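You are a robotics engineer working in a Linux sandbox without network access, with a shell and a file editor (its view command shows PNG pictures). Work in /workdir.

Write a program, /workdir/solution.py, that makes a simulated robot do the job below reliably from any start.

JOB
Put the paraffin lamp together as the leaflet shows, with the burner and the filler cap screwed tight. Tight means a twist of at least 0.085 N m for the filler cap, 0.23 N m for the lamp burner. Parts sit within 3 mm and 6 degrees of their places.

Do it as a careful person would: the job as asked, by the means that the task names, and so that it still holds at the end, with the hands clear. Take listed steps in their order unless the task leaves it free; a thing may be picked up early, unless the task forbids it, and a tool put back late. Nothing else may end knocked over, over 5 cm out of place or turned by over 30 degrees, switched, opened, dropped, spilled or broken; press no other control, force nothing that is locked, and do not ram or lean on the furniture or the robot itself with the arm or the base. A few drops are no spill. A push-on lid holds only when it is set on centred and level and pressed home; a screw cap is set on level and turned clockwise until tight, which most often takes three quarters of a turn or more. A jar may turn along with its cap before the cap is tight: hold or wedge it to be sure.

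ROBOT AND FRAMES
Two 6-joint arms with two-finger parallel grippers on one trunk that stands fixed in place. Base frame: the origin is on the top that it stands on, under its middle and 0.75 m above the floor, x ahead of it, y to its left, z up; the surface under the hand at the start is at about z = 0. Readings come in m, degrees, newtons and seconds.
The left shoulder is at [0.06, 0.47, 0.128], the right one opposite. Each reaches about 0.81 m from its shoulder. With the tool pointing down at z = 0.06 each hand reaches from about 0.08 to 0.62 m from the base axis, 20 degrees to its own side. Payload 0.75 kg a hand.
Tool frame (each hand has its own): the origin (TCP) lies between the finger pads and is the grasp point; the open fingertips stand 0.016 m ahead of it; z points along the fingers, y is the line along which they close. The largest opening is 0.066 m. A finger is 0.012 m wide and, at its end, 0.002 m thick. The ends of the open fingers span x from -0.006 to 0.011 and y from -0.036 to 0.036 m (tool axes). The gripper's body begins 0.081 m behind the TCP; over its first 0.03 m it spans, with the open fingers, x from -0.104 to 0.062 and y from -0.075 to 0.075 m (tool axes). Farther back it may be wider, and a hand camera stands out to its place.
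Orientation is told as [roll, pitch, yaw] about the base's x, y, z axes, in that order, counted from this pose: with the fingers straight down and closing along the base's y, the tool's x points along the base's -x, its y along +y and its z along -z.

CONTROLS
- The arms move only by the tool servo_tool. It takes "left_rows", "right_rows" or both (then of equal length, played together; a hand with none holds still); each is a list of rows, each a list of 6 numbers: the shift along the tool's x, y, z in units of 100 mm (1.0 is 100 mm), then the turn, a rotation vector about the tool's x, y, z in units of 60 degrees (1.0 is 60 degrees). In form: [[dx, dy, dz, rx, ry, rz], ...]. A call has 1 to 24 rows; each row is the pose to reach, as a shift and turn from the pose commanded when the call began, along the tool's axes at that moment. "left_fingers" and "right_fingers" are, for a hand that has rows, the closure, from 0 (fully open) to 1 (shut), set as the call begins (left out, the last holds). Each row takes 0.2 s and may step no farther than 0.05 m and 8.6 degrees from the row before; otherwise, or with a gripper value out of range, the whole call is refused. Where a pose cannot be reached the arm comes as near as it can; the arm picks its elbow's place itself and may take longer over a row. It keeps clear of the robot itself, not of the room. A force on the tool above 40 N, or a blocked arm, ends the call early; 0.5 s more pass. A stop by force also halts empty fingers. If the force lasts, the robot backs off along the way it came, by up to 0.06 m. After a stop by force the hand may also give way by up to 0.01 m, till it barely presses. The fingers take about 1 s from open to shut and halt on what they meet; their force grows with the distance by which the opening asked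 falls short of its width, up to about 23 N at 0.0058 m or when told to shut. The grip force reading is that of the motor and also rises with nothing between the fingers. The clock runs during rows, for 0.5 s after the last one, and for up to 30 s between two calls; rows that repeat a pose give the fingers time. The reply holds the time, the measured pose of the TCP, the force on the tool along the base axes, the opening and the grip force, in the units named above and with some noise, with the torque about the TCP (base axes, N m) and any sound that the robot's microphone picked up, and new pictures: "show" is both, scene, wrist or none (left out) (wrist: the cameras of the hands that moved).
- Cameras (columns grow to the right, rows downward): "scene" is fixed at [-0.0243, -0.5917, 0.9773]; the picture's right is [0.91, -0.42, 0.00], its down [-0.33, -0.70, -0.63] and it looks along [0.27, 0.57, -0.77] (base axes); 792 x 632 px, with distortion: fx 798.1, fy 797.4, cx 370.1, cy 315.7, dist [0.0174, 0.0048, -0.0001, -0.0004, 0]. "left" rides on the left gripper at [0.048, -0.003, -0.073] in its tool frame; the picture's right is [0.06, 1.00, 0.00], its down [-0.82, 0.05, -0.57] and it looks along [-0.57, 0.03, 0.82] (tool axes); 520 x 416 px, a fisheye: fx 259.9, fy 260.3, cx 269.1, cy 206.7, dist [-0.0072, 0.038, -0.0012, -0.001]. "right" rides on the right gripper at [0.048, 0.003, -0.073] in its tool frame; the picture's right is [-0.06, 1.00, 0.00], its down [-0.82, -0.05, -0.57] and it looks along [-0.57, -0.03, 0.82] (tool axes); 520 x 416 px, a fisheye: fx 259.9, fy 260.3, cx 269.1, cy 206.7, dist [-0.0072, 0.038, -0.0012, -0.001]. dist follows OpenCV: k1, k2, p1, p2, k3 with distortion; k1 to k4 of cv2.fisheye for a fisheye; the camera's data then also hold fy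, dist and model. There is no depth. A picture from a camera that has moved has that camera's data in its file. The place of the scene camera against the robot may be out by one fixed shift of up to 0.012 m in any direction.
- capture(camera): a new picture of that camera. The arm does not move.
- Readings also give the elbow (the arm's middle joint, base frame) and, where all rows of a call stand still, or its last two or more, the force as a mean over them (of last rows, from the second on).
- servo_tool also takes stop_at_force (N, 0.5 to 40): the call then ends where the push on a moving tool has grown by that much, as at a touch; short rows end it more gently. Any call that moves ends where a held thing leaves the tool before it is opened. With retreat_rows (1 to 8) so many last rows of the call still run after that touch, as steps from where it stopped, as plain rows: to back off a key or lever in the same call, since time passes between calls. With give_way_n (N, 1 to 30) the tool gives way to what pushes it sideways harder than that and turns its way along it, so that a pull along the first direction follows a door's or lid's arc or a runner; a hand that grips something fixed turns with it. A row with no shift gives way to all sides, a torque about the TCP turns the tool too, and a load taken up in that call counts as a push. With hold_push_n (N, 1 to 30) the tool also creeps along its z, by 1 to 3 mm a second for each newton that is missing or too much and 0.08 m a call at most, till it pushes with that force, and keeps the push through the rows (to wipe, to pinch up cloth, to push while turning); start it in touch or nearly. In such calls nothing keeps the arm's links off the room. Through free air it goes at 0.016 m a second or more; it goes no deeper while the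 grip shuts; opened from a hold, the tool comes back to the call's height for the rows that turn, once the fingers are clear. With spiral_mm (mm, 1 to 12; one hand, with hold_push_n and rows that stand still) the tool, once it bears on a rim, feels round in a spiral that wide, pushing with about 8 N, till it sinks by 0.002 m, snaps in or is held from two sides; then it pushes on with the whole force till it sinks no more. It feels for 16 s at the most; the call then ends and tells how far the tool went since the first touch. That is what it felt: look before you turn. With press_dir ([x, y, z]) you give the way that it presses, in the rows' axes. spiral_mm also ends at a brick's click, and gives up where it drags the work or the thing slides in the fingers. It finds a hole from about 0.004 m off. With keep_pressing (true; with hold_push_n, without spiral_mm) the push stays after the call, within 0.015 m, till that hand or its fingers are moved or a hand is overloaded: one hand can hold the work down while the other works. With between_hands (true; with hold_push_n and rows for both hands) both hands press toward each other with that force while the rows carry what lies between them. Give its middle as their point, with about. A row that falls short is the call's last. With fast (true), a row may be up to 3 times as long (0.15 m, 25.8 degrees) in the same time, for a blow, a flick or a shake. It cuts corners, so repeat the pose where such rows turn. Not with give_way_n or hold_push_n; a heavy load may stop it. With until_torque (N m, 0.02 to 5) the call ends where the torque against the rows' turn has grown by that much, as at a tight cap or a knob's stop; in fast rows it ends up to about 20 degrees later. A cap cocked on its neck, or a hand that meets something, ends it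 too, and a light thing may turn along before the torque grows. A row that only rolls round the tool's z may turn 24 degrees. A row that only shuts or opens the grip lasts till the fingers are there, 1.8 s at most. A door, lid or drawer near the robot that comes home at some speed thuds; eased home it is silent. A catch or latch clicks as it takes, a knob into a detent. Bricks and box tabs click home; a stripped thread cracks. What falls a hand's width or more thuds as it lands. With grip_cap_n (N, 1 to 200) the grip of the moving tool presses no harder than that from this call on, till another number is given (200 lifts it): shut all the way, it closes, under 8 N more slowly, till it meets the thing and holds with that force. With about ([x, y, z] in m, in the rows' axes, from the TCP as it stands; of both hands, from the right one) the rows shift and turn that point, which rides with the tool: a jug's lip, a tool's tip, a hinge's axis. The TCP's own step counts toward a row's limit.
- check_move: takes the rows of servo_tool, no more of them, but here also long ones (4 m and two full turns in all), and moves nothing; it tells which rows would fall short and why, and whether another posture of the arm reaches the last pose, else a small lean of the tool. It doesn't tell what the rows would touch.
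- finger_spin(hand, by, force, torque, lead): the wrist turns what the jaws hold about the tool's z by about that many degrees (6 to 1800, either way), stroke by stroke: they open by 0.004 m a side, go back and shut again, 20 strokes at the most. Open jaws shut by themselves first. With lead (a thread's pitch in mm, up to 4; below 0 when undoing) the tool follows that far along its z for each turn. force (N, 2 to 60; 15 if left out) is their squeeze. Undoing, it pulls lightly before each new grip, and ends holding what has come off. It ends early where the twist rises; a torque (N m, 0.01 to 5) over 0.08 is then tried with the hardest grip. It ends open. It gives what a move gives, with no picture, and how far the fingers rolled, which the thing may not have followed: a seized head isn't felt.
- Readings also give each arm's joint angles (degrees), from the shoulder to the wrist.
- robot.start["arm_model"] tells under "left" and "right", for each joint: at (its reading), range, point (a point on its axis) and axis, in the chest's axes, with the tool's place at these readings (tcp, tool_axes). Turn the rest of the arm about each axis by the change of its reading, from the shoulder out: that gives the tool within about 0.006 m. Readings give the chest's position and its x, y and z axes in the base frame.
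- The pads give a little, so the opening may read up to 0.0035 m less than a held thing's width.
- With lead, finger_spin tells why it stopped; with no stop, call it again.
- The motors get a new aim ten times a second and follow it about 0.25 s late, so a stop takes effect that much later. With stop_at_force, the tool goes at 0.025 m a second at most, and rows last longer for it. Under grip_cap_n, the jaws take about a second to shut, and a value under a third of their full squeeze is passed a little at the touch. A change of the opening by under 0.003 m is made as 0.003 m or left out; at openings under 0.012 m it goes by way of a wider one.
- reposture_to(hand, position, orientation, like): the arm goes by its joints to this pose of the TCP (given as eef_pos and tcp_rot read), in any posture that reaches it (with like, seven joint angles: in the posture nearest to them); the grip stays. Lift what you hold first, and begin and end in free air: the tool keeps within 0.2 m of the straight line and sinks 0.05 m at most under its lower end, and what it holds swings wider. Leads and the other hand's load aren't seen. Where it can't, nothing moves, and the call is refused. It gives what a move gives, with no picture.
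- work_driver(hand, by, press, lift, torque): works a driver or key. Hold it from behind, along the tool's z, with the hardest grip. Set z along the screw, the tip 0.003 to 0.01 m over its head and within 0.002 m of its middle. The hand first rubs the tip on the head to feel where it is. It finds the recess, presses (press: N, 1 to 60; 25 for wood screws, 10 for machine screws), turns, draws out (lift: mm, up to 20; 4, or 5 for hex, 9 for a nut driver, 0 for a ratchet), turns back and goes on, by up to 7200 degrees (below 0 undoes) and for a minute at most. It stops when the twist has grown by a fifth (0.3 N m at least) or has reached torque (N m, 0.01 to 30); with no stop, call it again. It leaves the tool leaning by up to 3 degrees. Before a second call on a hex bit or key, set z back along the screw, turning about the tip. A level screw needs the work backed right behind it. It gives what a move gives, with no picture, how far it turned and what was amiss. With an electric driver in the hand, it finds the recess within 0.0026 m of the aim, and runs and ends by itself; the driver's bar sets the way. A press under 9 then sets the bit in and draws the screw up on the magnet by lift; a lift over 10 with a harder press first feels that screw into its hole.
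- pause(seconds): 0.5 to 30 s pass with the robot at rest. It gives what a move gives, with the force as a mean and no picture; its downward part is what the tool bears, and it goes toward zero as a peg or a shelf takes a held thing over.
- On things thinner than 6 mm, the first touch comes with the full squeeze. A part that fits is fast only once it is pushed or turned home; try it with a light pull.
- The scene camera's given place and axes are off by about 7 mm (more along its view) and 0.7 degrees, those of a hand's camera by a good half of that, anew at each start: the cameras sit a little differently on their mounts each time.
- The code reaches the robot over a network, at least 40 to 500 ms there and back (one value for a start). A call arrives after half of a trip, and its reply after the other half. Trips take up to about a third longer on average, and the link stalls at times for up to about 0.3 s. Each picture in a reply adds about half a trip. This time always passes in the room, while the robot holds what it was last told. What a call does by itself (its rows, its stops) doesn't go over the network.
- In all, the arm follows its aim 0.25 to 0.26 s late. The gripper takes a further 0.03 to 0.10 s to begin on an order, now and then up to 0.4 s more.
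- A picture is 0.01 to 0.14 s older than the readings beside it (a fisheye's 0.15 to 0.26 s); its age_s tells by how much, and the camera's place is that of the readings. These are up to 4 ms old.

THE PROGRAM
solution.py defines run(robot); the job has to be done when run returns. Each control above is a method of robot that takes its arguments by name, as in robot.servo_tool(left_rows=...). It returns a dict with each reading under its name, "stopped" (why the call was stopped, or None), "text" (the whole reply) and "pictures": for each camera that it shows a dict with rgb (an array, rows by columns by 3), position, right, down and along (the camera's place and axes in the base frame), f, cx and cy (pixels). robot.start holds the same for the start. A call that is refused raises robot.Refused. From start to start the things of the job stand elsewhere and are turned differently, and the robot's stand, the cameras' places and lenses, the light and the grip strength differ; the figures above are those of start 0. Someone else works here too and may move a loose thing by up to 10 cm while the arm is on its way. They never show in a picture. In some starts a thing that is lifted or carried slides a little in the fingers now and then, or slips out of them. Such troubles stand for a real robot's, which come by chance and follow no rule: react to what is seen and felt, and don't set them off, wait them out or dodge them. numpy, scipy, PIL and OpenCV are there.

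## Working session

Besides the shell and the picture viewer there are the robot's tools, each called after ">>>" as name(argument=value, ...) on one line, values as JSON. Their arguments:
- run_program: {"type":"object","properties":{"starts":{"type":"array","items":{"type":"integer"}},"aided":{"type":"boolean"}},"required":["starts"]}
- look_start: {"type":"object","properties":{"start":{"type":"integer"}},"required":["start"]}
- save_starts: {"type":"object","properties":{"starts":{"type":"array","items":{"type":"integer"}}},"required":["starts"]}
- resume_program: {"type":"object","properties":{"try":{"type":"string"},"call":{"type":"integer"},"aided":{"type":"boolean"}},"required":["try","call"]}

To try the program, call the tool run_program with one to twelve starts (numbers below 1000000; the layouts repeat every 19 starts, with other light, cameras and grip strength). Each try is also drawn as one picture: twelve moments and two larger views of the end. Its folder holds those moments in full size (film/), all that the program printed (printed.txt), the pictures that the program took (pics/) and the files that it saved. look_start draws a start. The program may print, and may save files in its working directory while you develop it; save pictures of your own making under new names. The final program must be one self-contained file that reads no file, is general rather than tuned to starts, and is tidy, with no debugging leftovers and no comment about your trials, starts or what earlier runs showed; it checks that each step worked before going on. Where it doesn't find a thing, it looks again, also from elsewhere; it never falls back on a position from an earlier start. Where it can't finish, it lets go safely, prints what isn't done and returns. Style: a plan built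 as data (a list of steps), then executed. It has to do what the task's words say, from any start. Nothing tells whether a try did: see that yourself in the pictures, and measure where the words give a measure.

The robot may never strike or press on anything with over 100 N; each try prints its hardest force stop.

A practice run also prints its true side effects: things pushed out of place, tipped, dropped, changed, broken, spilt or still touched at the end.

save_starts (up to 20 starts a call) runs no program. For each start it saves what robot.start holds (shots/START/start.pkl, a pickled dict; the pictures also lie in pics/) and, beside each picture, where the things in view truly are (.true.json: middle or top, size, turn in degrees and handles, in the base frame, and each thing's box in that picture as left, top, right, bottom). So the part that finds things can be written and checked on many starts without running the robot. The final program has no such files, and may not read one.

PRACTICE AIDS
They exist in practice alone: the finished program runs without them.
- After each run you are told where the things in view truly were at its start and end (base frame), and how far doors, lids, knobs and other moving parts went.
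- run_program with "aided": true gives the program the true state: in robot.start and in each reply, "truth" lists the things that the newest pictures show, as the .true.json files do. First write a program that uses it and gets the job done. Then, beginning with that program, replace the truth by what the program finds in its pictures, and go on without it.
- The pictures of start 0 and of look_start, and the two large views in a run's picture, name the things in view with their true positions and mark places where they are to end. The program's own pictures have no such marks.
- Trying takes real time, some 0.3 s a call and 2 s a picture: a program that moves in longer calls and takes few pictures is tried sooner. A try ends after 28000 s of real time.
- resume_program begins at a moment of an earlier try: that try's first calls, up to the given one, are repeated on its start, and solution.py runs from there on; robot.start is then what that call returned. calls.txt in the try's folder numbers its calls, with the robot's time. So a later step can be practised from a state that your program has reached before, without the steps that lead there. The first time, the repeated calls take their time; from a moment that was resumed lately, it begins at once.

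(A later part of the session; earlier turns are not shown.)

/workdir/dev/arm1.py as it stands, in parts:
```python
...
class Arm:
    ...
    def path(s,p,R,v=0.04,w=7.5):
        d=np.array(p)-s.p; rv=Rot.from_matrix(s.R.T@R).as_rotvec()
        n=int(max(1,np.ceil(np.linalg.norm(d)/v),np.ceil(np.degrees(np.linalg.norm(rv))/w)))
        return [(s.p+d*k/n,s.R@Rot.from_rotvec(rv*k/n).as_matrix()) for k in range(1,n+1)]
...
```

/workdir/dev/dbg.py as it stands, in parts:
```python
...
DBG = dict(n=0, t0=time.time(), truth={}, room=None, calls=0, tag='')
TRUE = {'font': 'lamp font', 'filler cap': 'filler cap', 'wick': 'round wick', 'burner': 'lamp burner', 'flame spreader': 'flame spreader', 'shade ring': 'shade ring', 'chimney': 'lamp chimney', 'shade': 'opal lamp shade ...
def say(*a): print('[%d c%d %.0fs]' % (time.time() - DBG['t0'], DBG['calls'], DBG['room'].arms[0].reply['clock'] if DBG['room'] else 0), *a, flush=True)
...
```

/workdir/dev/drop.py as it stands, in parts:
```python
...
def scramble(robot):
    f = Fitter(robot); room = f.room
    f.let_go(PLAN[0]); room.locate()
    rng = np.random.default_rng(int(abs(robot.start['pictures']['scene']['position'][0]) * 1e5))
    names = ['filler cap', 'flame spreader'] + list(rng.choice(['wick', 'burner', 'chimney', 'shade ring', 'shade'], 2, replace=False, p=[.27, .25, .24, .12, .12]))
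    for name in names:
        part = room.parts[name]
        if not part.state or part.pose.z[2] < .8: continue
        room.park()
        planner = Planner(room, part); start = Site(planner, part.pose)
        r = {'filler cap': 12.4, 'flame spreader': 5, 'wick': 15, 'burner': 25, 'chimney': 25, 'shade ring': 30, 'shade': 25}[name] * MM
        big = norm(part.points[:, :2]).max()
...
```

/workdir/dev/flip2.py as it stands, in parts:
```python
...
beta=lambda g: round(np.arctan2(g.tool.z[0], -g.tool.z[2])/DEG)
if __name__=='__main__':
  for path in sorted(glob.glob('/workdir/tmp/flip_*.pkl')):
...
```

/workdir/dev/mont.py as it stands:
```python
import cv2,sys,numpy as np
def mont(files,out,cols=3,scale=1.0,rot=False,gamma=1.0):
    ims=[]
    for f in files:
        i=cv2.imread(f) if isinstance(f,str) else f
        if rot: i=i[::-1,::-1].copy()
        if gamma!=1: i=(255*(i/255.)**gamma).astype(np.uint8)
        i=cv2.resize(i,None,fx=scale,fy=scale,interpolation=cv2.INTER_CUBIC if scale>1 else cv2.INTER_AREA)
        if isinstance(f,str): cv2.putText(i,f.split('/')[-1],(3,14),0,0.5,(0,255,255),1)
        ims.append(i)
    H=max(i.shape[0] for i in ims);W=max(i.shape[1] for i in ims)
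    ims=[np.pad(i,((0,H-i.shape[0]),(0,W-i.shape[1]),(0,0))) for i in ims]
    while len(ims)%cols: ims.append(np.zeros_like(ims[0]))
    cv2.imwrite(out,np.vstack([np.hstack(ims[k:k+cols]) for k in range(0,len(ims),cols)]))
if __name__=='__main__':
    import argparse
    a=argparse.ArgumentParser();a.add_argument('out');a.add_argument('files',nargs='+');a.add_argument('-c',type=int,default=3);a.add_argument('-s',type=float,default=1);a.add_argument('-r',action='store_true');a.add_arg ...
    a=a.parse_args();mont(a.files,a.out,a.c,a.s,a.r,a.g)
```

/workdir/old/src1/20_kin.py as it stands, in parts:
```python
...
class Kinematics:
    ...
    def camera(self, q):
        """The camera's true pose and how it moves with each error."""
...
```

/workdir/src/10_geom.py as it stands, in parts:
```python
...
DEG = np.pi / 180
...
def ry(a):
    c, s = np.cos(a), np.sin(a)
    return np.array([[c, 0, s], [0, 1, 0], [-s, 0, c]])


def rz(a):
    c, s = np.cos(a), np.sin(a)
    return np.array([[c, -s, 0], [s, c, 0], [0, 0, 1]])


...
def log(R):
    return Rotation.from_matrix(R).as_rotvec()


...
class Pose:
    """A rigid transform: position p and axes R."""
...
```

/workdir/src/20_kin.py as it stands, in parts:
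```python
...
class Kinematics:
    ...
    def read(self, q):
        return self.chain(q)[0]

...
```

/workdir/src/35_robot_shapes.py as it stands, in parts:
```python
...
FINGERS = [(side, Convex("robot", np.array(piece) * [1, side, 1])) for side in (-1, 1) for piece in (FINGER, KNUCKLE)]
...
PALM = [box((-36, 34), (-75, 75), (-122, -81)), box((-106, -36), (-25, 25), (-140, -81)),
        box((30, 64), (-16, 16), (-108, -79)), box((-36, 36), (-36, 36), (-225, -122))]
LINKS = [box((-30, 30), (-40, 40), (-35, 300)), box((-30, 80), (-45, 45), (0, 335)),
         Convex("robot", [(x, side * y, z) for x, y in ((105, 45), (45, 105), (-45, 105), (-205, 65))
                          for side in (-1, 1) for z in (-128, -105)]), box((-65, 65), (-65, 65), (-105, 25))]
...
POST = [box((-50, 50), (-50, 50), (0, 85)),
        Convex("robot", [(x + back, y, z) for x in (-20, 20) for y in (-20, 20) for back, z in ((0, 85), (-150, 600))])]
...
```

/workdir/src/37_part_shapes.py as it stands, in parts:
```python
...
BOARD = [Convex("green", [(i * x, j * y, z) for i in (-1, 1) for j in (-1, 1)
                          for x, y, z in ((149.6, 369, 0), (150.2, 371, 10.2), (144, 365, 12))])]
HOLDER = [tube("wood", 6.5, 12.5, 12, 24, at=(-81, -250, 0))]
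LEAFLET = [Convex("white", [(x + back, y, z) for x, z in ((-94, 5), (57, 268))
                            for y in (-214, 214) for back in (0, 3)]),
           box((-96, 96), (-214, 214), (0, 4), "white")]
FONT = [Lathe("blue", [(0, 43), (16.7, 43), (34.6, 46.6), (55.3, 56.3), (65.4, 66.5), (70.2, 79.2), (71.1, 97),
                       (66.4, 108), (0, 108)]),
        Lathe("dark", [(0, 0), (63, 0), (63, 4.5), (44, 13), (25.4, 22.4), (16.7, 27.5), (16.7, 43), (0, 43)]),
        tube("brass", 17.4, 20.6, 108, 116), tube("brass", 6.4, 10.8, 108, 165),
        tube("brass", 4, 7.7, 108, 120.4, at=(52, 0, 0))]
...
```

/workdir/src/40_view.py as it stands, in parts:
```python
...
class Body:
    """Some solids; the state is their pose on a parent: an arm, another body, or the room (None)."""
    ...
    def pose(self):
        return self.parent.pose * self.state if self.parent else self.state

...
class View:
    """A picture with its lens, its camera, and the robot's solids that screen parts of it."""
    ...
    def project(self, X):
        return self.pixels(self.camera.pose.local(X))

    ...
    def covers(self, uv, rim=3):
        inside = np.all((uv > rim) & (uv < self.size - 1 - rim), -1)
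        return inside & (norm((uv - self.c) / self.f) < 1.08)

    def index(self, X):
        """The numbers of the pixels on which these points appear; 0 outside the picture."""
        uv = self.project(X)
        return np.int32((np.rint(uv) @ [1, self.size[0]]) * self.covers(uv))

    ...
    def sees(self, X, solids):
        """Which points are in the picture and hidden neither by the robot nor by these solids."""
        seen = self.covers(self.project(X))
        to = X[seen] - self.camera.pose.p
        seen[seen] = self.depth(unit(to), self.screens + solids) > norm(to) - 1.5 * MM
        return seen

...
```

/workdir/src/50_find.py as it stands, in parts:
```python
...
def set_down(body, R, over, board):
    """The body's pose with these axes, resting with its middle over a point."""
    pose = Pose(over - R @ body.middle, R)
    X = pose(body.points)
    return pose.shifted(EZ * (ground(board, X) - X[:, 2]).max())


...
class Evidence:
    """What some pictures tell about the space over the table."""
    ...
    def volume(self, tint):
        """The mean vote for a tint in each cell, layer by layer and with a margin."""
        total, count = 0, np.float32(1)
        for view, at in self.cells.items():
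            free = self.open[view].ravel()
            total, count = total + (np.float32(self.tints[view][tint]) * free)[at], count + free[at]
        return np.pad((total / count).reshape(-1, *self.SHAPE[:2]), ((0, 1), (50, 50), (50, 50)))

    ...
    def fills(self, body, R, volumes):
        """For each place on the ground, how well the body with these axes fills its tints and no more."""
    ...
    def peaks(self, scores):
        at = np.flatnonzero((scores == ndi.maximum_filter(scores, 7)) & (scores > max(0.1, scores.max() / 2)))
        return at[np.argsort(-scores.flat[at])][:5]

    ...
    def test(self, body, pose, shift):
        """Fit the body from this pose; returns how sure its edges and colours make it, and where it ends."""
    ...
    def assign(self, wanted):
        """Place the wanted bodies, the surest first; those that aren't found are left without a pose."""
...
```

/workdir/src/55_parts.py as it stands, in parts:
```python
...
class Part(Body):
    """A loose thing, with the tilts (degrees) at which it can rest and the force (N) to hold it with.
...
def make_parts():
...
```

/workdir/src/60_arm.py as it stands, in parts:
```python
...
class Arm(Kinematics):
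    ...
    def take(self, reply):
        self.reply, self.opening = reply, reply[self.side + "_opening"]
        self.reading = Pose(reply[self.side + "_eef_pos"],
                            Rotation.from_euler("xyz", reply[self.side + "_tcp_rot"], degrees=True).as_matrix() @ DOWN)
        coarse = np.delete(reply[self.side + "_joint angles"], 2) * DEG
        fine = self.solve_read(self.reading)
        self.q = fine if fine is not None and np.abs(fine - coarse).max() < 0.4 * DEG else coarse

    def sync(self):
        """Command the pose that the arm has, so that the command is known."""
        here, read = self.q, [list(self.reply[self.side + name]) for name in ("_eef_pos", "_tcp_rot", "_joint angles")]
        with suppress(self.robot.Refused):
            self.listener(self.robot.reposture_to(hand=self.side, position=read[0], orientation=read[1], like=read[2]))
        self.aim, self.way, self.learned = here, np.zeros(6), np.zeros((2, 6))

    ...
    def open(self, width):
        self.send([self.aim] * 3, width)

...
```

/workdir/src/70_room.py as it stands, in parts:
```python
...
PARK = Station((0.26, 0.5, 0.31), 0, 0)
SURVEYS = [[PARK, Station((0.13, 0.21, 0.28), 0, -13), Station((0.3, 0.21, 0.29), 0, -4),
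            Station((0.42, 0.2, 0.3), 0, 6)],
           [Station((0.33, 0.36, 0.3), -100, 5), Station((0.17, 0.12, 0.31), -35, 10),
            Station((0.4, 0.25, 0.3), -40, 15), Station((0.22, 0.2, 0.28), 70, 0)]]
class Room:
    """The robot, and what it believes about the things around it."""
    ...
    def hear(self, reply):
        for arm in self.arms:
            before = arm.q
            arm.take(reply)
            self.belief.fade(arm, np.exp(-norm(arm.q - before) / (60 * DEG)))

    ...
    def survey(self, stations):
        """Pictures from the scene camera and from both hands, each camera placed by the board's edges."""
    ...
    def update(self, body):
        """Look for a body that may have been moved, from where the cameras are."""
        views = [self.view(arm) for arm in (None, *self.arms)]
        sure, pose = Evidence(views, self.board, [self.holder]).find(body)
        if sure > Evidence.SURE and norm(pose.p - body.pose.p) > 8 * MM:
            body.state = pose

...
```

```bash
cd /workdir && for r in runs/043_*; do echo "== $r $(grep -h 'DROP' $r/log.txt | sed 's/.*DROP//; s/\[.*//' | awk '{$NF=int($NF); printf "%s;", $0}') $(grep -c 'scramble trouble' $r/log.txt)"; awk '/FRESH START/{f=1} f&&/LOCATED/{n++} n==1&&/^     /' $r/log.txt | grep -v "tilt [0-3]/[0-3] \|font\|leaflet" | cut -c1-110; done
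```

```text
== runs/043_start228 filler cap -1 8;flame spreader -1 7;wick -1 3;burner -1 28; 0
     filler cap [142.6   9.9   6.9] terr [-2.2  0.4 -0.1] tilt 180/180 yaw -112.0
     wick [138.7 -90.   14.9] terr [-2.1 -0.4 -0.1] tilt 90/90 yaw -93.0
     burner [ 145.8 -145.2   29.5] terr [-1.  -1.6 -0.5] tilt 15/15 yaw -135.0
     flame spreader [144.9  69.6  12.3] terr [-1.9 -0.8  0.3] tilt 91/90 yaw 90.0
== runs/043_start229 filler cap -1 13;flame spreader -1 9;chimney -1 26;wick -1 13; 0
     filler cap [159.8 199.2  10.8] terr [-0.2  0.4 -2.2] tilt 26/39 yaw -127.0
     wick [ 121.1 -259.5   15.1] terr [-2.9  0.7  0.1] tilt 89/90 yaw 89.0
     flame spreader [  94.1 -205.    17.2] terr [-2.9  0.1 -0.8] tilt 180/180 yaw 129.0
     chimney [  31.8 -134.9   25.2] terr [-3.3  0.3 -0.8] tilt 96/96 yaw -94.0
== runs/043_start234 filler cap -1 5;flame spreader -1 7;burner -1 28;shade ring 1 31; 0
     filler cap [172.  114.6  18.7] terr [-1.   0.4 -0.3] tilt 6/0 yaw -48.0
     burner [ 143.6 -194.7   29.7] terr [-0.4 -1.9 -1.3] tilt 14/15 yaw -145.0
     flame spreader [ 101.4 -286.9   17.7] terr [-0.6 -1.1 -0.3] tilt 180/180 yaw -50.0
     shade ring [499.8 -63.   20. ] terr [ 0.8 -0.2 -1. ] tilt 12/12 yaw 130.0
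== runs/043_start236 filler cap 1 13;flame spreader -1 9;chimney -1 27;burner -1 22; 0
     filler cap [482.8 252.9   5.8] terr [ 0.4  1.2 -7.2] tilt 3/41 yaw 127.0
     burner [150.7 170.9  31. ] terr [-2.6  0.1 -1. ] tilt 17/18 yaw 66.0
     flame spreader [ 109.8 -107.6   17.4] terr [-1.5 -2.4 -0.6] tilt 180/180 yaw -105.0
     chimney [  36.7 -282.    27.1] terr [-1.7 -2.7  1.1] tilt 96/96 yaw -88.0
== runs/043_start237 filler cap -1 13;flame spreader -1 3;chimney -1 26; 0
     filler cap [159.9 -77.5  10.4] terr [-0.2 -1.3 -1.6] tilt 27/37 yaw -131.0
     chimney [  36.1 -126.5   25.4] terr [-1.9 -2.4 -0.6] tilt 97/96 yaw -96.0
== runs/043_start239 filler cap 1 9;flame spreader -1 9;burner -1 16;wick -1 18; 0
     filler cap [ 508.4 -139.2    8.3] terr [-0.7 -1.9  1.3] tilt 180/180 yaw -175.0
     wick [125.5 118.7  14.3] terr [-0.6  1.  -0.7] tilt 88/90 yaw -86.0
     burner [156.8  31.3  31.2] terr [-1.2  1.6 -0.8] tilt 21/21 yaw -11.0
     flame spreader None 
== runs/043_start242 filler cap 1 14;flame spreader -1 8;burner -1 13;wick -1 17; 0
     filler cap [485.  105.6  12.7] terr [-0.1  0.8 -0.3] tilt 141/41 yaw 100.0
     wick [123.1 291.3  15.1] terr [-2.   0.6  0.1] tilt 91/90 yaw -92.0
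     burner [ 158.1 -166.8   32. ] terr [-1.  -0.5  0. ] tilt 21/22 yaw -20.0
     flame spreader [ 104.  -159.7   17.1] terr [-2.  -0.5 -0.9] tilt 180/180 yaw 176.0
== runs/043_start243 filler cap -1 10;flame spreader -1 9;wick -1 15;burner -1 22; 0
     filler cap [133.2 328.1   7.1] terr [-1.9  0.6  0.1] tilt 180/180 yaw 52.0
     wick [125.   70.9  14.6] terr [-1.1 -0.7 -0.4] tilt 89/90 yaw 91.0
     burner [ 150.1 -239.7   29.8] terr [ 0.  -1.2 -1.2] tilt 18/17 yaw -65.0
     flame spreader [  84.8 -134.5   11.9] terr [-0.3 -1.1 -0.1] tilt 90/90 yaw -90.0
```

```bash
cd /workdir && awk '/JOINED shade ring/{f=1} f' runs/043_start236/log.txt | grep -v "settled\|see font\|route\|^     [lfs]" | sed 's/terr.*tilt//; s/^\[[0-9]* /[/; s/  */ /g; s/\[ /[/g; s/array//g' | cut -c1-135 | head -90
```

```text
[c849 1972s] JOINED shade ring ([0.289, 0.041, 0.168], 0, -145.0) ([0.289, 0.042, 0.095], 0, -91.0)
[c856 2001s] plan chimney
[c856 2001s] CARRY chimney right grip z 112 beta 56 cost 0.5+0.9 to seat q [140. 5. 138.6 -31.2 71. -28.7] [62.8 5.9 91.6 17.3 28.4 -24
[c861 2020s] see chimney #112 sup 0.55 moved [-0.1 0.4 -1.6] 0.8 96/96 yaw -88.0
[c864 2027s] see chimney #113 sup 0.53 moved [-0. 0. 0.9] 0.3 96/96 yaw -88.0
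[c866 2033s] shut right 39.699999999999996 12.6
[c868 2037s] see chimney #114 sup 0.72 moved [-1.2 -0.1 -0.4] 0.3 95/96 yaw -88.0
[c877 2074s] WATCH (([-178.8, 74.1, 44.5]), ([89.6, -3.9, 110.3, -41.6, 61. , 82.3])) own [-26.8 -91. 155.5]
[c879 2074s] see chimney #115 sup 0.49 moved [-4. 0.4 -6.4] 0.0 0/1 yaw -164.0
[c882 2077s] see chimney #116 sup 0.51 moved [-0.3 0. -0.1] 0.2 1/1 yaw -164.0
[c882 2077s] misfit at 54 [0.5 -3.3 0.6] [0.1 -0.5]
[c892 2090s] see chimney #117 sup 0.45 moved [-0.2 -0.7 -0.1] 0.4 1/0 yaw -164.0
[c892 2090s] misfit at 20 [2.8 3.7 0.5] [-1.8 2.2]
[c897 2094s] see chimney #118 sup 0.49 moved [-0. -0.1 -0. ] 0.1 0/0 yaw -164.0
[c897 2094s] misfit at 20 [1.3 -0.8 0.3] [1.3 -0.4]
[c902 2100s] see chimney #119 sup 0.49 moved [-0.4 -0.9 0.1] 0.4 1/1 yaw -164.0
[c902 2100s] misfit at 9 [3.5 5.6 0.5] [-2.2 2.7]
[c905 2105s] see chimney #120 sup 0.49 moved [-0.1 0.2 2.4] 0.5 2/1 yaw -164.0
[c908 2108s] see chimney #121 sup 0.49 moved [-0.2 0.2 0.3] 0.2 1/1 yaw -165.0
[c908 2108s] misfit at 54 [2.4 1.9 0.7] [-1.4 1.9]
[c918 2118s] see chimney #122 sup 0.52 moved [0.2 0.2 -0.1] 0.1 1/1 yaw -165.0
[c918 2118s] misfit at 54 [4.1 2. 0.6] [-0.9 4. ]
[c923 2122s] see chimney #123 sup 0.48 moved [-0.1 -0.4 -0. ] 0.2 0/0 yaw -165.0
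[c923 2122s] misfit at 54 [0.5 0.5 0.1] [-0.1 -0.5]
[c927 2127s] see chimney #124 sup 0.54 moved [0. 0.1 -0.3] 0.2 1/1 yaw -165.0
[c927 2127s] misfit at 20 [2.9 0.9 0.6] [-2.9 0.2]
[c931 2131s] see chimney #125 sup 0.52 moved [-0.1 0. 0.3] 0.1 0/0 yaw -165.0
[c931 2131s] misfit at 20 [0.6 -0.4 0. ] [0.5 -0.1]
[c938 2138s] see chimney #126 sup 0.48 moved [-0.5 -1.3 0.1] 0.7 1/1 yaw -165.0
[c938 2138s] misfit at 9 [3.1 7.6 0.3] [-1.7 2.6]
[c941 2142s] see chimney #127 sup 0.53 moved [0.3 -0.4 0.9] 0.2 1/1 yaw -165.0
[c944 2145s] see chimney #128 sup 0.52 moved [-0. 0.1 0.1] 0.2 0/0 yaw -165.0
[c944 2145s] misfit at 54 [2.2 -1. 0.4] [1.8 1.3]
[c951 2152s] see chimney #129 sup 0.49 moved [-0.3 0.3 0.3] 0.1 1/1 yaw -165.0
[c951 2152s] misfit at 54 [0.9 1.5 0.2] [-0.5 0.7]
[c959 2162s] see chimney #130 sup 0.55 moved [0. -0.2 -0.2] 0.2 0/0 yaw -165.0
[c959 2162s] misfit at 20 [0.8 0.1 0.1] [-0.7 -0.2]
[c965 2169s] see chimney #131 sup 0.50 moved [-0.7 -2.4 0. ] 1.3 0/0 yaw -165.0
[c965 2169s] misfit at 9 [2.1 7.3 0.4] [-1.3 1.7]
[c968 2173s] see chimney #132 sup 0.52 moved [1.7 0.1 0.7] 0.5 1/1 yaw -166.0
[c971 2176s] see chimney #133 sup 0.52 moved [-0.9 -0.3 0.1] 0.3 1/0 yaw -166.0
[c971 2176s] misfit at 54 [1.7 2.6 0.4] [0.2 -1.7]
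[c979 2185s] see chimney #134 sup 0.53 moved [-0. -0.4 0.1] 0.4 0/0 yaw -166.0
[c979 2185s] misfit at 20 [1.7 0.1 0.4] [-0.8 1.6]
[c983 2190s] see chimney #135 sup 0.52 moved [-0.1 -0.4 0.1] 0.2 1/1 yaw -166.0
[c983 2190s] misfit at 9 [4.2 7.1 0.9] [-4. 1.2]
[c986 2195s] see chimney #136 sup 0.52 moved [0.3 0.2 1.2] 0.5 2/2 yaw -166.0
[c989 2197s] see chimney #137 sup 0.52 moved [-0.1 -0.1 -0.3] 0.1 1/1 yaw -166.0
[c989 2197s] misfit at 54 [1.5 2. 0.6] [0.1 1.5]
[c994 2203s] see chimney #138 sup 0.56 moved [0.1 -0.1 -0.2] 0.4 0/0 yaw -166.0
[c994 2203s] misfit at 20 [2.1 -0.4 0.2] [-0.7 -1.9]
[c998 2207s] see chimney #139 sup 0.54 moved [0.1 0.1 0.1] 0.0 0/0 yaw -166.0
[c998 2207s] misfit at 20 [1.3 1.1 0.1] [1. -0.9]
[c1002 2212s] see chimney #140 sup 0.48 moved [-0.8 -2.7 -0.1] 1.5 1/1 yaw -166.0
[c1002 2212s] misfit at 9 [2.2 7.3 0.6] [-0.6 2.1]
chimney: the chimney doesn't go in
[c1003 2216s] LET GO
[c1014 2245s] see chimney #141 sup 0.64 moved [-0.1 -0.4 -0. ] 0.4 6/6 yaw -118.0
[c1019 2252s] see chimney #142 sup 0.65 moved [0. -0.1 -0. ] 0.2 0/0 yaw -117.0
[c1025 2263s] see chimney #143 sup 0.52 moved [-0.7 1.4 0.1] 1.8 2/0 yaw -118.0
[c1050 2338s] LOCATED board [323. 41.4 0.1] [7.3 9.2 8.7 7.1 9.3 3.7 8.9 7.3 7. 7.6 8.1 7. 8.2 8. 7.4 -10. -10. 9.4 9.4 7.6 9.5 9.3 9.5
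 chimney [420.4 -59.3 79.6] 0/0 yaw -118.0
[c1051 2338s] plan chimney
[c1051 2338s] CARRY chimney right grip z 100 beta 34 cost 0.3+0.4 to seat q [48.7 18.2 92.7 0.9 36.2 -5.8] [71.5 20.7 61.3 -17.9 69.4 2
[c1054 2356s] see chimney #145 sup 0.53 moved [-0.1 0.5 -0.5] 0.1 0/0 yaw -118.0
[c1056 2361s] see chimney #146 sup 0.52 moved [-0.8 -0.8 0.3] 0.3 0/0 yaw -118.0
[c1060 2369s] shut right 39.4 12.4
[c1062 2372s] see chimney #147 sup 0.56 moved [-0.6 1.3 -0.2] 0.8 0/0 yaw -118.0
[c1068 2392s] WATCH (([-65.9, 184. , 46.3]), ([51.7, -20.6, 126.6, 25.1, 34.9, -35.7])) own [-57.2 -56.8 189.9]
[c1070 2392s] see chimney #148 sup 0.23 moved [0. 0. 0.] 0.0 1/1 yaw -139.0
chimney: the chimney isn't where it should be
[c1070 2392s] LET GO
[c1078 2407s] STOPPED servo_tool stopped in row 7 (right hand): the held thing left the tool; the commanded pose is now the measured on
chimney: the right arm stopped: stopped in row 7 (right hand): the held thing left the tool; the commanded pose is now the measured one
[c1079 2411s] LET GO
[c1081 2413s] misfit at 0 [58.9 73.3 8.8] [-57.2 -14. ]
[c1130 2578s] LOCATED board [323.1 41.4 0.2] [7.5 9.6 9.6 7.5 9.5 9.2 9.3 9.5 8.8 9.3 9.4 9.5 7.5 9. 8.8 8.5 9.5 9.1 8.7 9.7 9.5] mem 5
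 chimney None 
chimney: the chimney is not in sight
[c1130 2578s] LET GO
Not done: put on the chimney
Not done: put on the shade
```

```bash
cd /workdir && O=runs/043_start236/ov; python3 dev/mont.py tmp/a.png $O/119_* $O/131_* $O/148_* -c 1 -s 0.75 && ls $O | tail -5; awk '/JOINED shade ring/{f=1} f' runs/043_start236/log.txt | grep "settled\|see font\|see chimney\|misfit" | sed 's/^\[[0-9]* /[/; s/  */ /g; s/\[ /[/g' | cut -c1-125 | sed -n '4,22p;100,140p' | cut -d' ' -f3- | head -50
```

```text
148_chimney.jpg
149_survey.jpg
150_survey.jpg
151_survey.jpg
152_survey.jpg
see chimney #114 sup 0.72 moved [-1.2 -0.1 -0.4] 0.3 terr [-1.9 -1.4 0.7] tilt 95/96 yaw -88.0
see font #0 sup 0.49 moved [-0.5 -0.7 -0. ] 0.0 terr [-0.7 -0.9 -0.2] tilt 1/0 yaw -91.0
see font #0 sup 0.41 moved [0.1 0. -0. ] 0.0 terr [-0.5 -0.9 -0.2] tilt 1/0 yaw -91.0
see chimney #115 sup 0.49 moved [-4. 0.4 -6.4] 0.0 terr [-5.1 0.3 -1.9] tilt 0/1 yaw -164.0
see font #0 sup 0.42 moved [-0.2 -0. 0. ] 0.0 terr [-0.6 -0.8 -0.2] tilt 1/0 yaw -91.0
see chimney #116 sup 0.51 moved [-0.3 0. -0.1] 0.2 terr [-4.8 0.6 -2.1] tilt 1/1 yaw -164.0
misfit at 54 [0.5 -3.3 0.6] [0.1 -0.5]
settled [-0.4 0.4 -0.1] 0.2
see font #0 sup 0.43 moved [-0.4 -0.2 0. ] 0.0 terr [-0.9 -1. -0.2] tilt 1/0 yaw -91.0
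see chimney #117 sup 0.45 moved [-0.2 -0.7 -0.1] 0.4 terr [-4.4 0.5 -1. ] tilt 1/0 yaw -164.0
misfit at 20 [2.8 3.7 0.5] [-1.8 2.2]
settled [0.3 0.3 0.9] 0.3
see font #0 sup 0.43 moved [-0. 0.1 0. ] 0.1 terr [-0.7 -0.8 -0.2] tilt 0/0 yaw -91.0
see chimney #118 sup 0.49 moved [-0. -0.1 -0. ] 0.1 terr [-4.3 0.1 -1.5] tilt 0/0 yaw -164.0
misfit at 20 [1.3 -0.8 0.3] [1.3 -0.4]
settled [0.4 0.4 -0.1] 0.2
see font #0 sup 0.45 moved [-0.6 0. -0. ] 0.1 terr [-1.3 -0.7 -0.2] tilt 0/0 yaw -91.0
see chimney #119 sup 0.49 moved [-0.4 -0.9 0.1] 0.4 terr [-2.9 -0.1 -0.2] tilt 1/1 yaw -164.0
misfit at 9 [3.5 5.6 0.5] [-2.2 2.7]
see chimney #146 sup 0.52 moved [-0.8 -0.8 0.3] 0.3 terr [-0.3 0.3 0.4] tilt 0/0 yaw -118.0
settled [-0.3 0.4 -0.2] 0.1
see chimney #147 sup 0.56 moved [-0.6 1.3 -0.2] 0.8 terr [-0.9 -0.2 0.3] tilt 0/0 yaw -118.0
see font #0 sup 0.44 moved [-1.1 1.1 -0.4] 0.5 terr [-1.7 0.1 0.7] tilt 1/0 yaw -91.0
see font #0 sup 0.39 moved [0.3 -0.1 -0.1] 0.0 terr [-1.5 -0. 0.7] tilt 1/0 yaw -91.0
see chimney #148 sup 0.23 moved [0. 0. 0.] 0.0 terr [-3. -0.6 41.3] tilt 1/1 yaw -139.0
misfit at 0 [58.9 73.3 8.8] [-57.2 -14. ]
```

View /workdir/tmp/a.png

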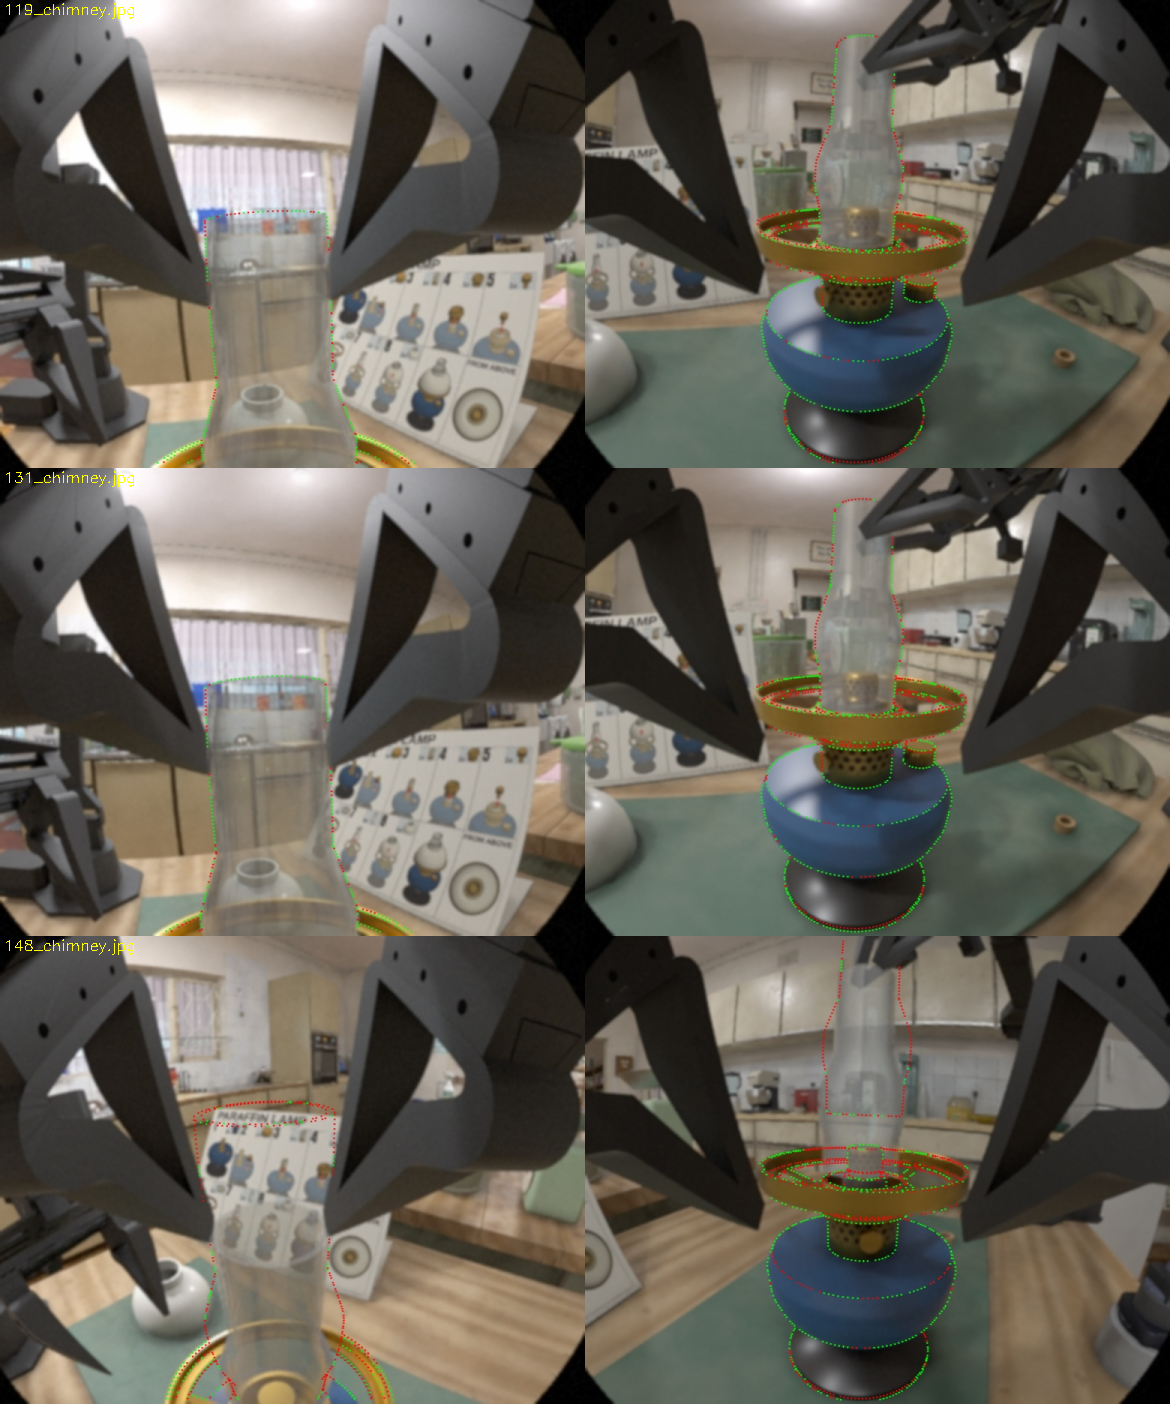

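```bash
cd /workdir && ls runs/043_start239/ov | grep survey | tr '\n' ' '; F=$(ls runs/043_start239/ov/*survey* | sed -n 4p); python3 -c "
import cv2,sys
i=cv2.imread('$F'); print(i.shape); cv2.imwrite('tmp/a.png',cv2.resize(i,None,fx=.8,fy=.8,interpolation=cv2.INTER_AREA))"; cat dev/rp.py | head -40
```

```text
001_survey.jpg 022_survey.jpg 023_survey.jpg 024_survey.jpg 025_survey.jpg 078_survey.jpg 079_survey.jpg 080_survey.jpg 081_survey.jpg 082_survey.jpg 083_survey.jpg 084_survey.jpg 085_survey.jpg 086_survey.jpg 087_survey.jpg 088_survey.jpg 089_survey.jpg (2080, 2080, 3)
"""Offline replay: from rp import *; replay(run folder, n calls, hook)"""
from nl import *
import nl, os
exec(compile(open('/workdir/dev/dbg.py').read(),'dbg','exec'), nl.__dict__)
from nl import *
class Done(BaseException): pass
class Dead:
    class Refused(Exception): pass
    start=None
    def __getattr__(s,n): raise Done
def replay(run,n=10**6,overlays=False):
    os.makedirs('/workdir/tmp/rp',exist_ok=True); os.chdir('/workdir/tmp/rp')
    nl.REPLAY=('/workdir/runs/'+run,n)
    if not overlays: nl._save=lambda *a:0; 
    f=None
    try:
        f=nl.Fitter(nl._Spy(Dead())); f.run()
    except Done: pass
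    os.chdir('/workdir'); return f
```

View /workdir/tmp/a.png

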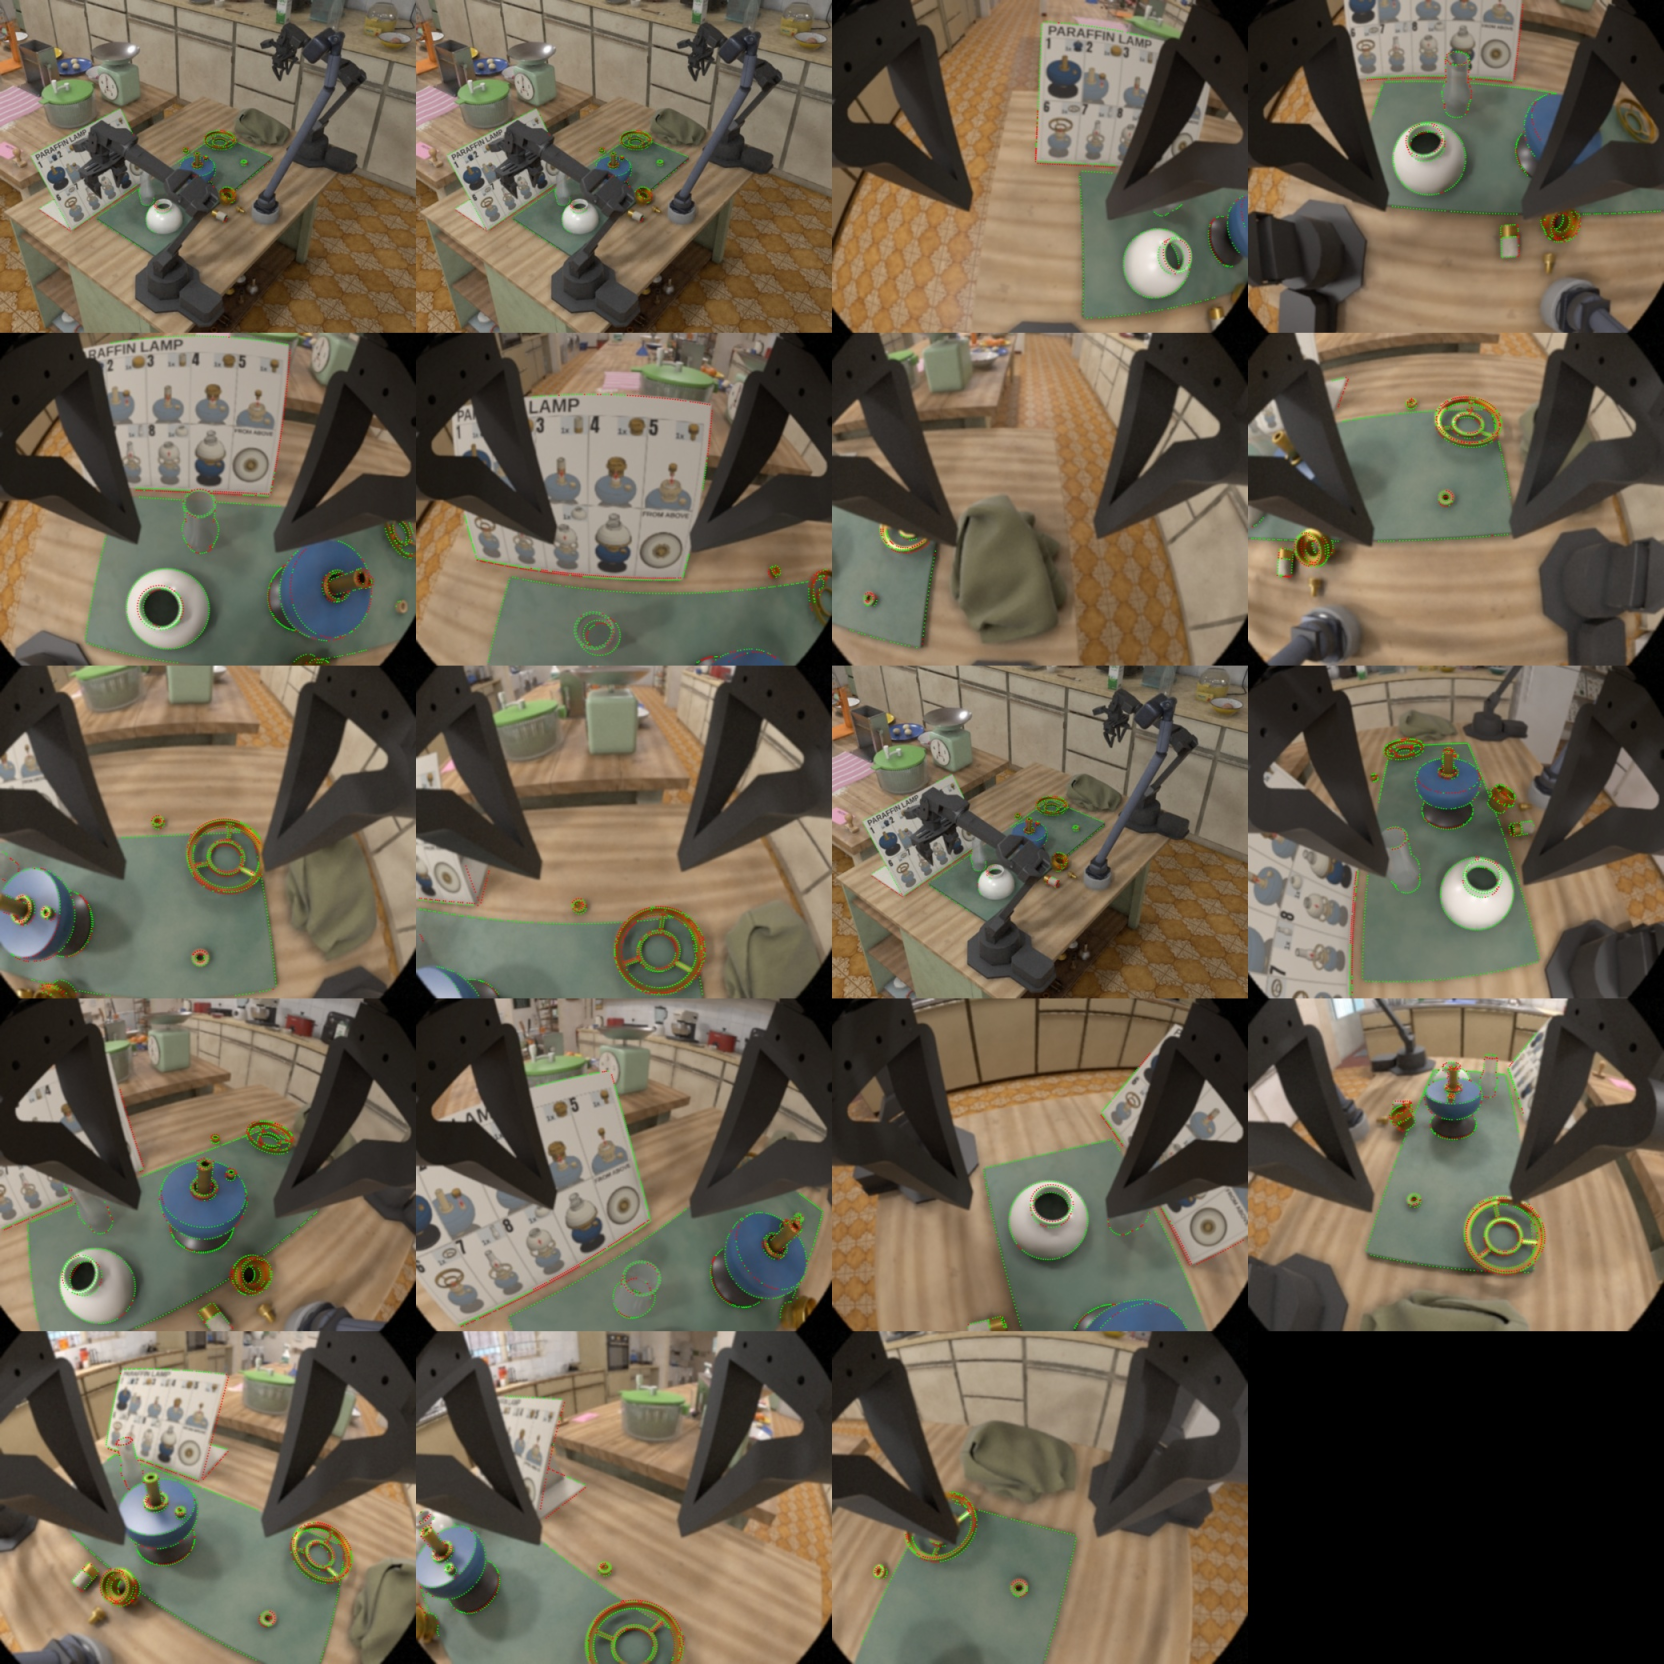

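```bash
cd /workdir && cat dev/nl.py | head -60; ls dev | tr '\n' ' '; df -h /workdir | tail -1; du -sh runs
```

```text
import glob,json,pickle,time,sys
for f in sorted(glob.glob('/workdir/src/*.py')): exec(compile(open(f).read(),f,'exec'))
from mont import mont
def draw(im,uv,col=(255,0,0),sc=1,r=1):
    for a in np.reshape(uv,(-1,2)):
        if np.isfinite(a).all() and abs(a).max()<3000: cv2.circle(im,(int(((a[0]+.5)*sc-.5)*16),int(((a[1]+.5)*sc-.5)*16)),int(r*16),col,-1,cv2.LINE_AA,4)
np.set_printoptions(precision=2,suppress=True,linewidth=200)
def start(s): return pickle.load(open(f'/workdir/shots/{s}/start.pkl','rb'))
def survey_log(s): return pickle.load(open(glob.glob(f'/workdir/runs/01[78]_start{s}')[0]+'/log.pkl','rb'))
def overlay(v,bodies,sc=1,screens=False,g=.75):
    im=cv2.resize(np.uint8(255*(np.clip(v.rgb[...,::-1]-12,0,255)/255)**g),None,fx=sc,fy=sc,interpolation=cv2.INTER_CUBIC)
    for b in bodies:
        o=Outline(v,b,bodies,3)
        if len(o.X):
            o.locate(Belief());e,w=o.nearest(1.)
            draw(im,o.uv[w>.3],(0,255,0),sc,.55);draw(im,o.uv[w<=.3],(0,0,255),sc,.55)
    if screens:
        for s,p in v.screens:
            X,_=s.edges(p.local(v.camera.pose.p),.004)
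            if len(X): draw(im,v.project(p(X)),(255,255,0),sc,.6)
    return im[::-1,::-1].copy() if v.fisheye else im
acc.py arm1.py base0.py calls.py capend.py capt.py capz.py collect.py dbg.py drop.py ed.py edge.py fitkin.py flip.py flip2.py flip3.py gr.py head.py inj.py inj2.py kin.py lg.sh lib.py lifts.py mem.py mont.py moves.py near.py nl.py plot.py reshape.py rp.py sb.py sf.py sf2.py shapefit.py shapes_try.py stops.py t1.py t10.py t11.py t12.py t13.py t14.py t2.py t20.py t21.py t22.py t23.py t24.py t25.py t26.py t27.py t28.py t29.py t3.py t30.py t31.py t32.py t33.py t34.py t35.py t36.py t37.py t38.py t4.py t40.py t41.py t42.py t43.py t44.py t45.py t46.py t47.py t48.py t49.py t5.py t50.py t51.py t52.py t53.py t54.py t6.py t60.py t61.py t62.py t63.py t64.py t7.py t8.py t9.py tags.py tight.py trace.py tw.py vis0.py world.py x1.py x2.py x3.py x_arm.py x_body.py x_cal0.py x_com.py x_fine.py x_wide.py y_survey.py /dev/vda        252G   27G   55G  33% /
24G	runs
```

```bash
cd /workdir && mkdir -p tmp/sv && cat > dev/surv.py <<'E'
"""cache of first surveys: python3 dev/surv.py RUN.. makes tmp/sv/RUN.pkl; load(name) -> views, board, truth"""
from nl import *
import nl, os
SOL = [*POST, *[s for _, s in FINGERS], *PALM, *LINKS]
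TRUE = {'font': 'lamp font', 'filler cap': 'filler cap', 'wick': 'round wick', 'burner': 'lamp burner', 'flame spreader': 'flame spreader', 'shade ring': 'shade ring', 'chimney': 'lamp chimney', 'shade': 'opal lamp shade', 'board': 'lamp board', 'leaflet': 'paraffin lamp leaflet'}
class Play:
    class Refused(Exception): pass
    def __init__(s, run):
        s.f = open(f'/workdir/runs/{run}/replies.pkl', 'rb'); s.start = pickle.load(s.f); s.truth = {}
        if 'FRESH START' in open(f'/workdir/runs/{run}/log.txt').read():
            while True:
                n, k, r = pickle.load(s.f)
                if n == 'pause': break
            s.start = {**s.start, **r, 'pictures': {c: s.capture()['pictures'][c] for c in ('scene', 'left', 'right')}}
    def __getattr__(s, n):
        def f(**k):
            while True:
                n0, k0, r = pickle.load(s.f)
                if n0 == n: break
                assert n0 == 'servo_tool' and n == 'capture', (n0, n)
                s.room.hear(r)
            s.truth.update({t['name']: t for t in r.get('truth') or []})
            return r
        return f
def make(run):
    init = View.__init__
    def keep(self, picture, camera): init(self, picture, camera); self.picture = picture
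    View.__init__ = keep
    p = Play(run); room = p.room = Room(p)
    for a in room.arms: a.sync()
    room.visit = lambda *a: None
    room.go = lambda *a: None
    # replay by hand: every logged move is heard, every capture is used
    def visit(arm, station):
        while True:
            at = p.f.tell(); n, k, r = pickle.load(p.f)
            if n == 'capture': p.f.seek(at); break
            room.hear(r)
        if station is not PARK or True: arm.opening = arm.reply[arm.side + '_opening']
    room.visit = visit
    visit(room.arms[0], None)
    views = room.survey(SURVEYS[0])
    n1 = len(views)
    at = p.f.tell()
    txt = open(f'/workdir/runs/{run}/log.txt').read().split('FRESH START')[-1]
    line = [l for l in txt.split('\n') if 'LOCATED' in l][0]
    if len(line.split('] [')[-1].split(']')[0].split()) % 100 > 15 and 'FRESH' not in open(f'/workdir/runs/{run}/log.txt').read() or ' None' in txt.split('plan ')[0]:
        views += room.survey(SURVEYS[1])
    View.__init__ = init
    out = [({k: v for k, v in w.picture.items()}, (w.camera.pose.p, w.camera.pose.R), [(SOL.index(s), q.p, q.R) for s, q in w.riders]) for w in views]
    pickle.dump((out, (room.board.pose.p, room.board.pose.R), p.truth, n1), open(f'/workdir/tmp/sv/{run}.pkl', 'wb'))
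def load(run, both=False):
    out, b, truth, n1 = pickle.load(open(f'/workdir/tmp/sv/{run}.pkl', 'rb'))
    views = []
    for pic, c, riders in out if both else out[:n1]:
        v = View(pic, Body('camera', [], Pose(*c))); v.riders = [(SOL[i], Pose(p, R)) for i, p, R in riders]; views.append(v)
    board = Body('board', BOARD, Pose(*b))
    off = (board.pose.p - truth['lamp board']['centre']) * [1, 1, 0]
    return views, board, {k: (np.array(truth[t]['centre']) + off, truth[t].get('tilt'), truth[t].get('yaw')) for k, t in TRUE.items() if t in truth}
if __name__ == '__main__':
    for d in [x for a in sys.argv[1:] for x in sorted(glob.glob('/workdir/runs/' + a + '*'))]:
        run = os.path.basename(d)
        if not os.path.exists(f'/workdir/tmp/sv/{run}.pkl'):
            try: make(run)
            except Exception as e: print(run, repr(e))
E
export OMP_NUM_THREADS=1; time (python3 dev/surv.py 043 041 & python3 dev/surv.py 042 039; wait); ls tmp/sv | wc -l; du -sh tmp/sv
```

```text
30
243M	tmp/sv
real	0m27.363s
user	0m45.997s
sys	0m1.046s
```

```bash
cd /workdir && cat > dev/d1.py <<'E'
from surv import *
run=sys.argv[1]; name=sys.argv[2]
views,board,T=load(run,len(sys.argv)>3)
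print(len(views),T[name])
holder=Body('holder',HOLDER,Pose(),board)
ev=Evidence(views,board,[holder])
ev.assign([Part("leaflet", LEAFLET, (0,))]); ev.assign([Part("font", FONT, (0,))])
parts=make_parts(); b=parts.pop(name); ev.assign(list(parts.values()))
vol={t:ev.volume(t) for t in {s.tint for s in b.solids}}
c=T[name][0]; ij=np.rint((c-ev.CORNER)[:2]/ev.CELL).astype(int)
for tilt in b.tilts:
    turns=[rz(h*DEG)@ry(tilt*DEG) for h in range(0,360,15 if tilt%180 else 360)]
    m=np.array([ev.fills(b,R,vol) for R in turns]).max(0)
    print(tilt,'near truth %.2f'%m[ij[0]-2:ij[0]+3,ij[1]-2:ij[1]+3].max(),'max %.2f'%m.max(),[(ev.places[a][:2]*1e3,round(float(m.flat[a]),2)) for a in ev.peaks(m)])
for h in range(0,360,45):
    s,p=ev.test(b,set_down(b,rz(h*DEG)@ry(T[name][1]*DEG),c*[1,1,0],board),4); print(h,'%.1f'%s,(p(b.middle)-c)*1e3,p.z)
ims=[]
for v,maps in ev.tints.items():
    u,w=v.project(c).astype(int)
    if v.covers(np.array([u,w]),20) and v.sees(c[None]+[0,0,.02],[])[0]:
        cr=np.s_[w-20:w+20,u-20:u+20]
        a=np.uint8(np.clip(v.rgb[cr][...,::-1]-12,0,255)); m=np.uint8(127+127*np.float32(maps['brass'].reshape(v.size[::-1])[cr]))
        ims.append(np.vstack([a,np.dstack([m,m,m*ev.open[v][cr]])]))
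cv2.imwrite('tmp/a.png',cv2.resize(np.hstack(ims),None,fx=4,fy=4,interpolation=cv2.INTER_NEAREST))
E
export OMP_NUM_THREADS=1; python3 dev/d1.py 043_start239 "flame spreader" both
```

```text
19 (array([0.09, 0.04, 0.01]), 90, 89.0)
0 near truth 0.87 max 0.87 [(array([85., 45.]), 0.87), (array([ 505., -140.]), 0.59), (array([110., 115.]), 0.56), (array([140., 120.]), 0.55), (array([ 395., -335.]), 0.53)]
90 near truth 1.29 max 1.29 [(array([85., 50.]), 1.29), (array([ 515., -140.]), 0.75), (array([ 235., -210.]), 0.73), (array([135., 120.]), 0.71), (array([305., 315.]), 0.71)]
180 near truth 1.24 max 1.24 [(array([90., 40.]), 1.24), (array([ 240., -210.]), 0.76), (array([ 505., -140.]), 0.73)]
0 5.8 [-1.46  0.71 -0.18] [ 1.   -0.01 -0.02]
45 0.3 [-2.72  5.9  -0.39] [0.87 0.49 0.01]
90 1.4 [ 6.95 -8.03  0.01] [-0.16  0.99  0.02]
135 0.9 [-0.09 -0.48 -0.02] [-0.81  0.58  0.01]
180 0.6 [ 0.58 -4.43  0.04] [-0.98 -0.22 -0.02]
225 0.5 [ 1.01 -1.33 -1.01] [-0.86 -0.52 -0.  ]
270 0.4 [ 5.05 -3.33  0.11] [-0.1  -0.99  0.  ]
315 0.6 [-3.36 -5.76 -0.2 ] [ 0.81 -0.59  0.04]
```

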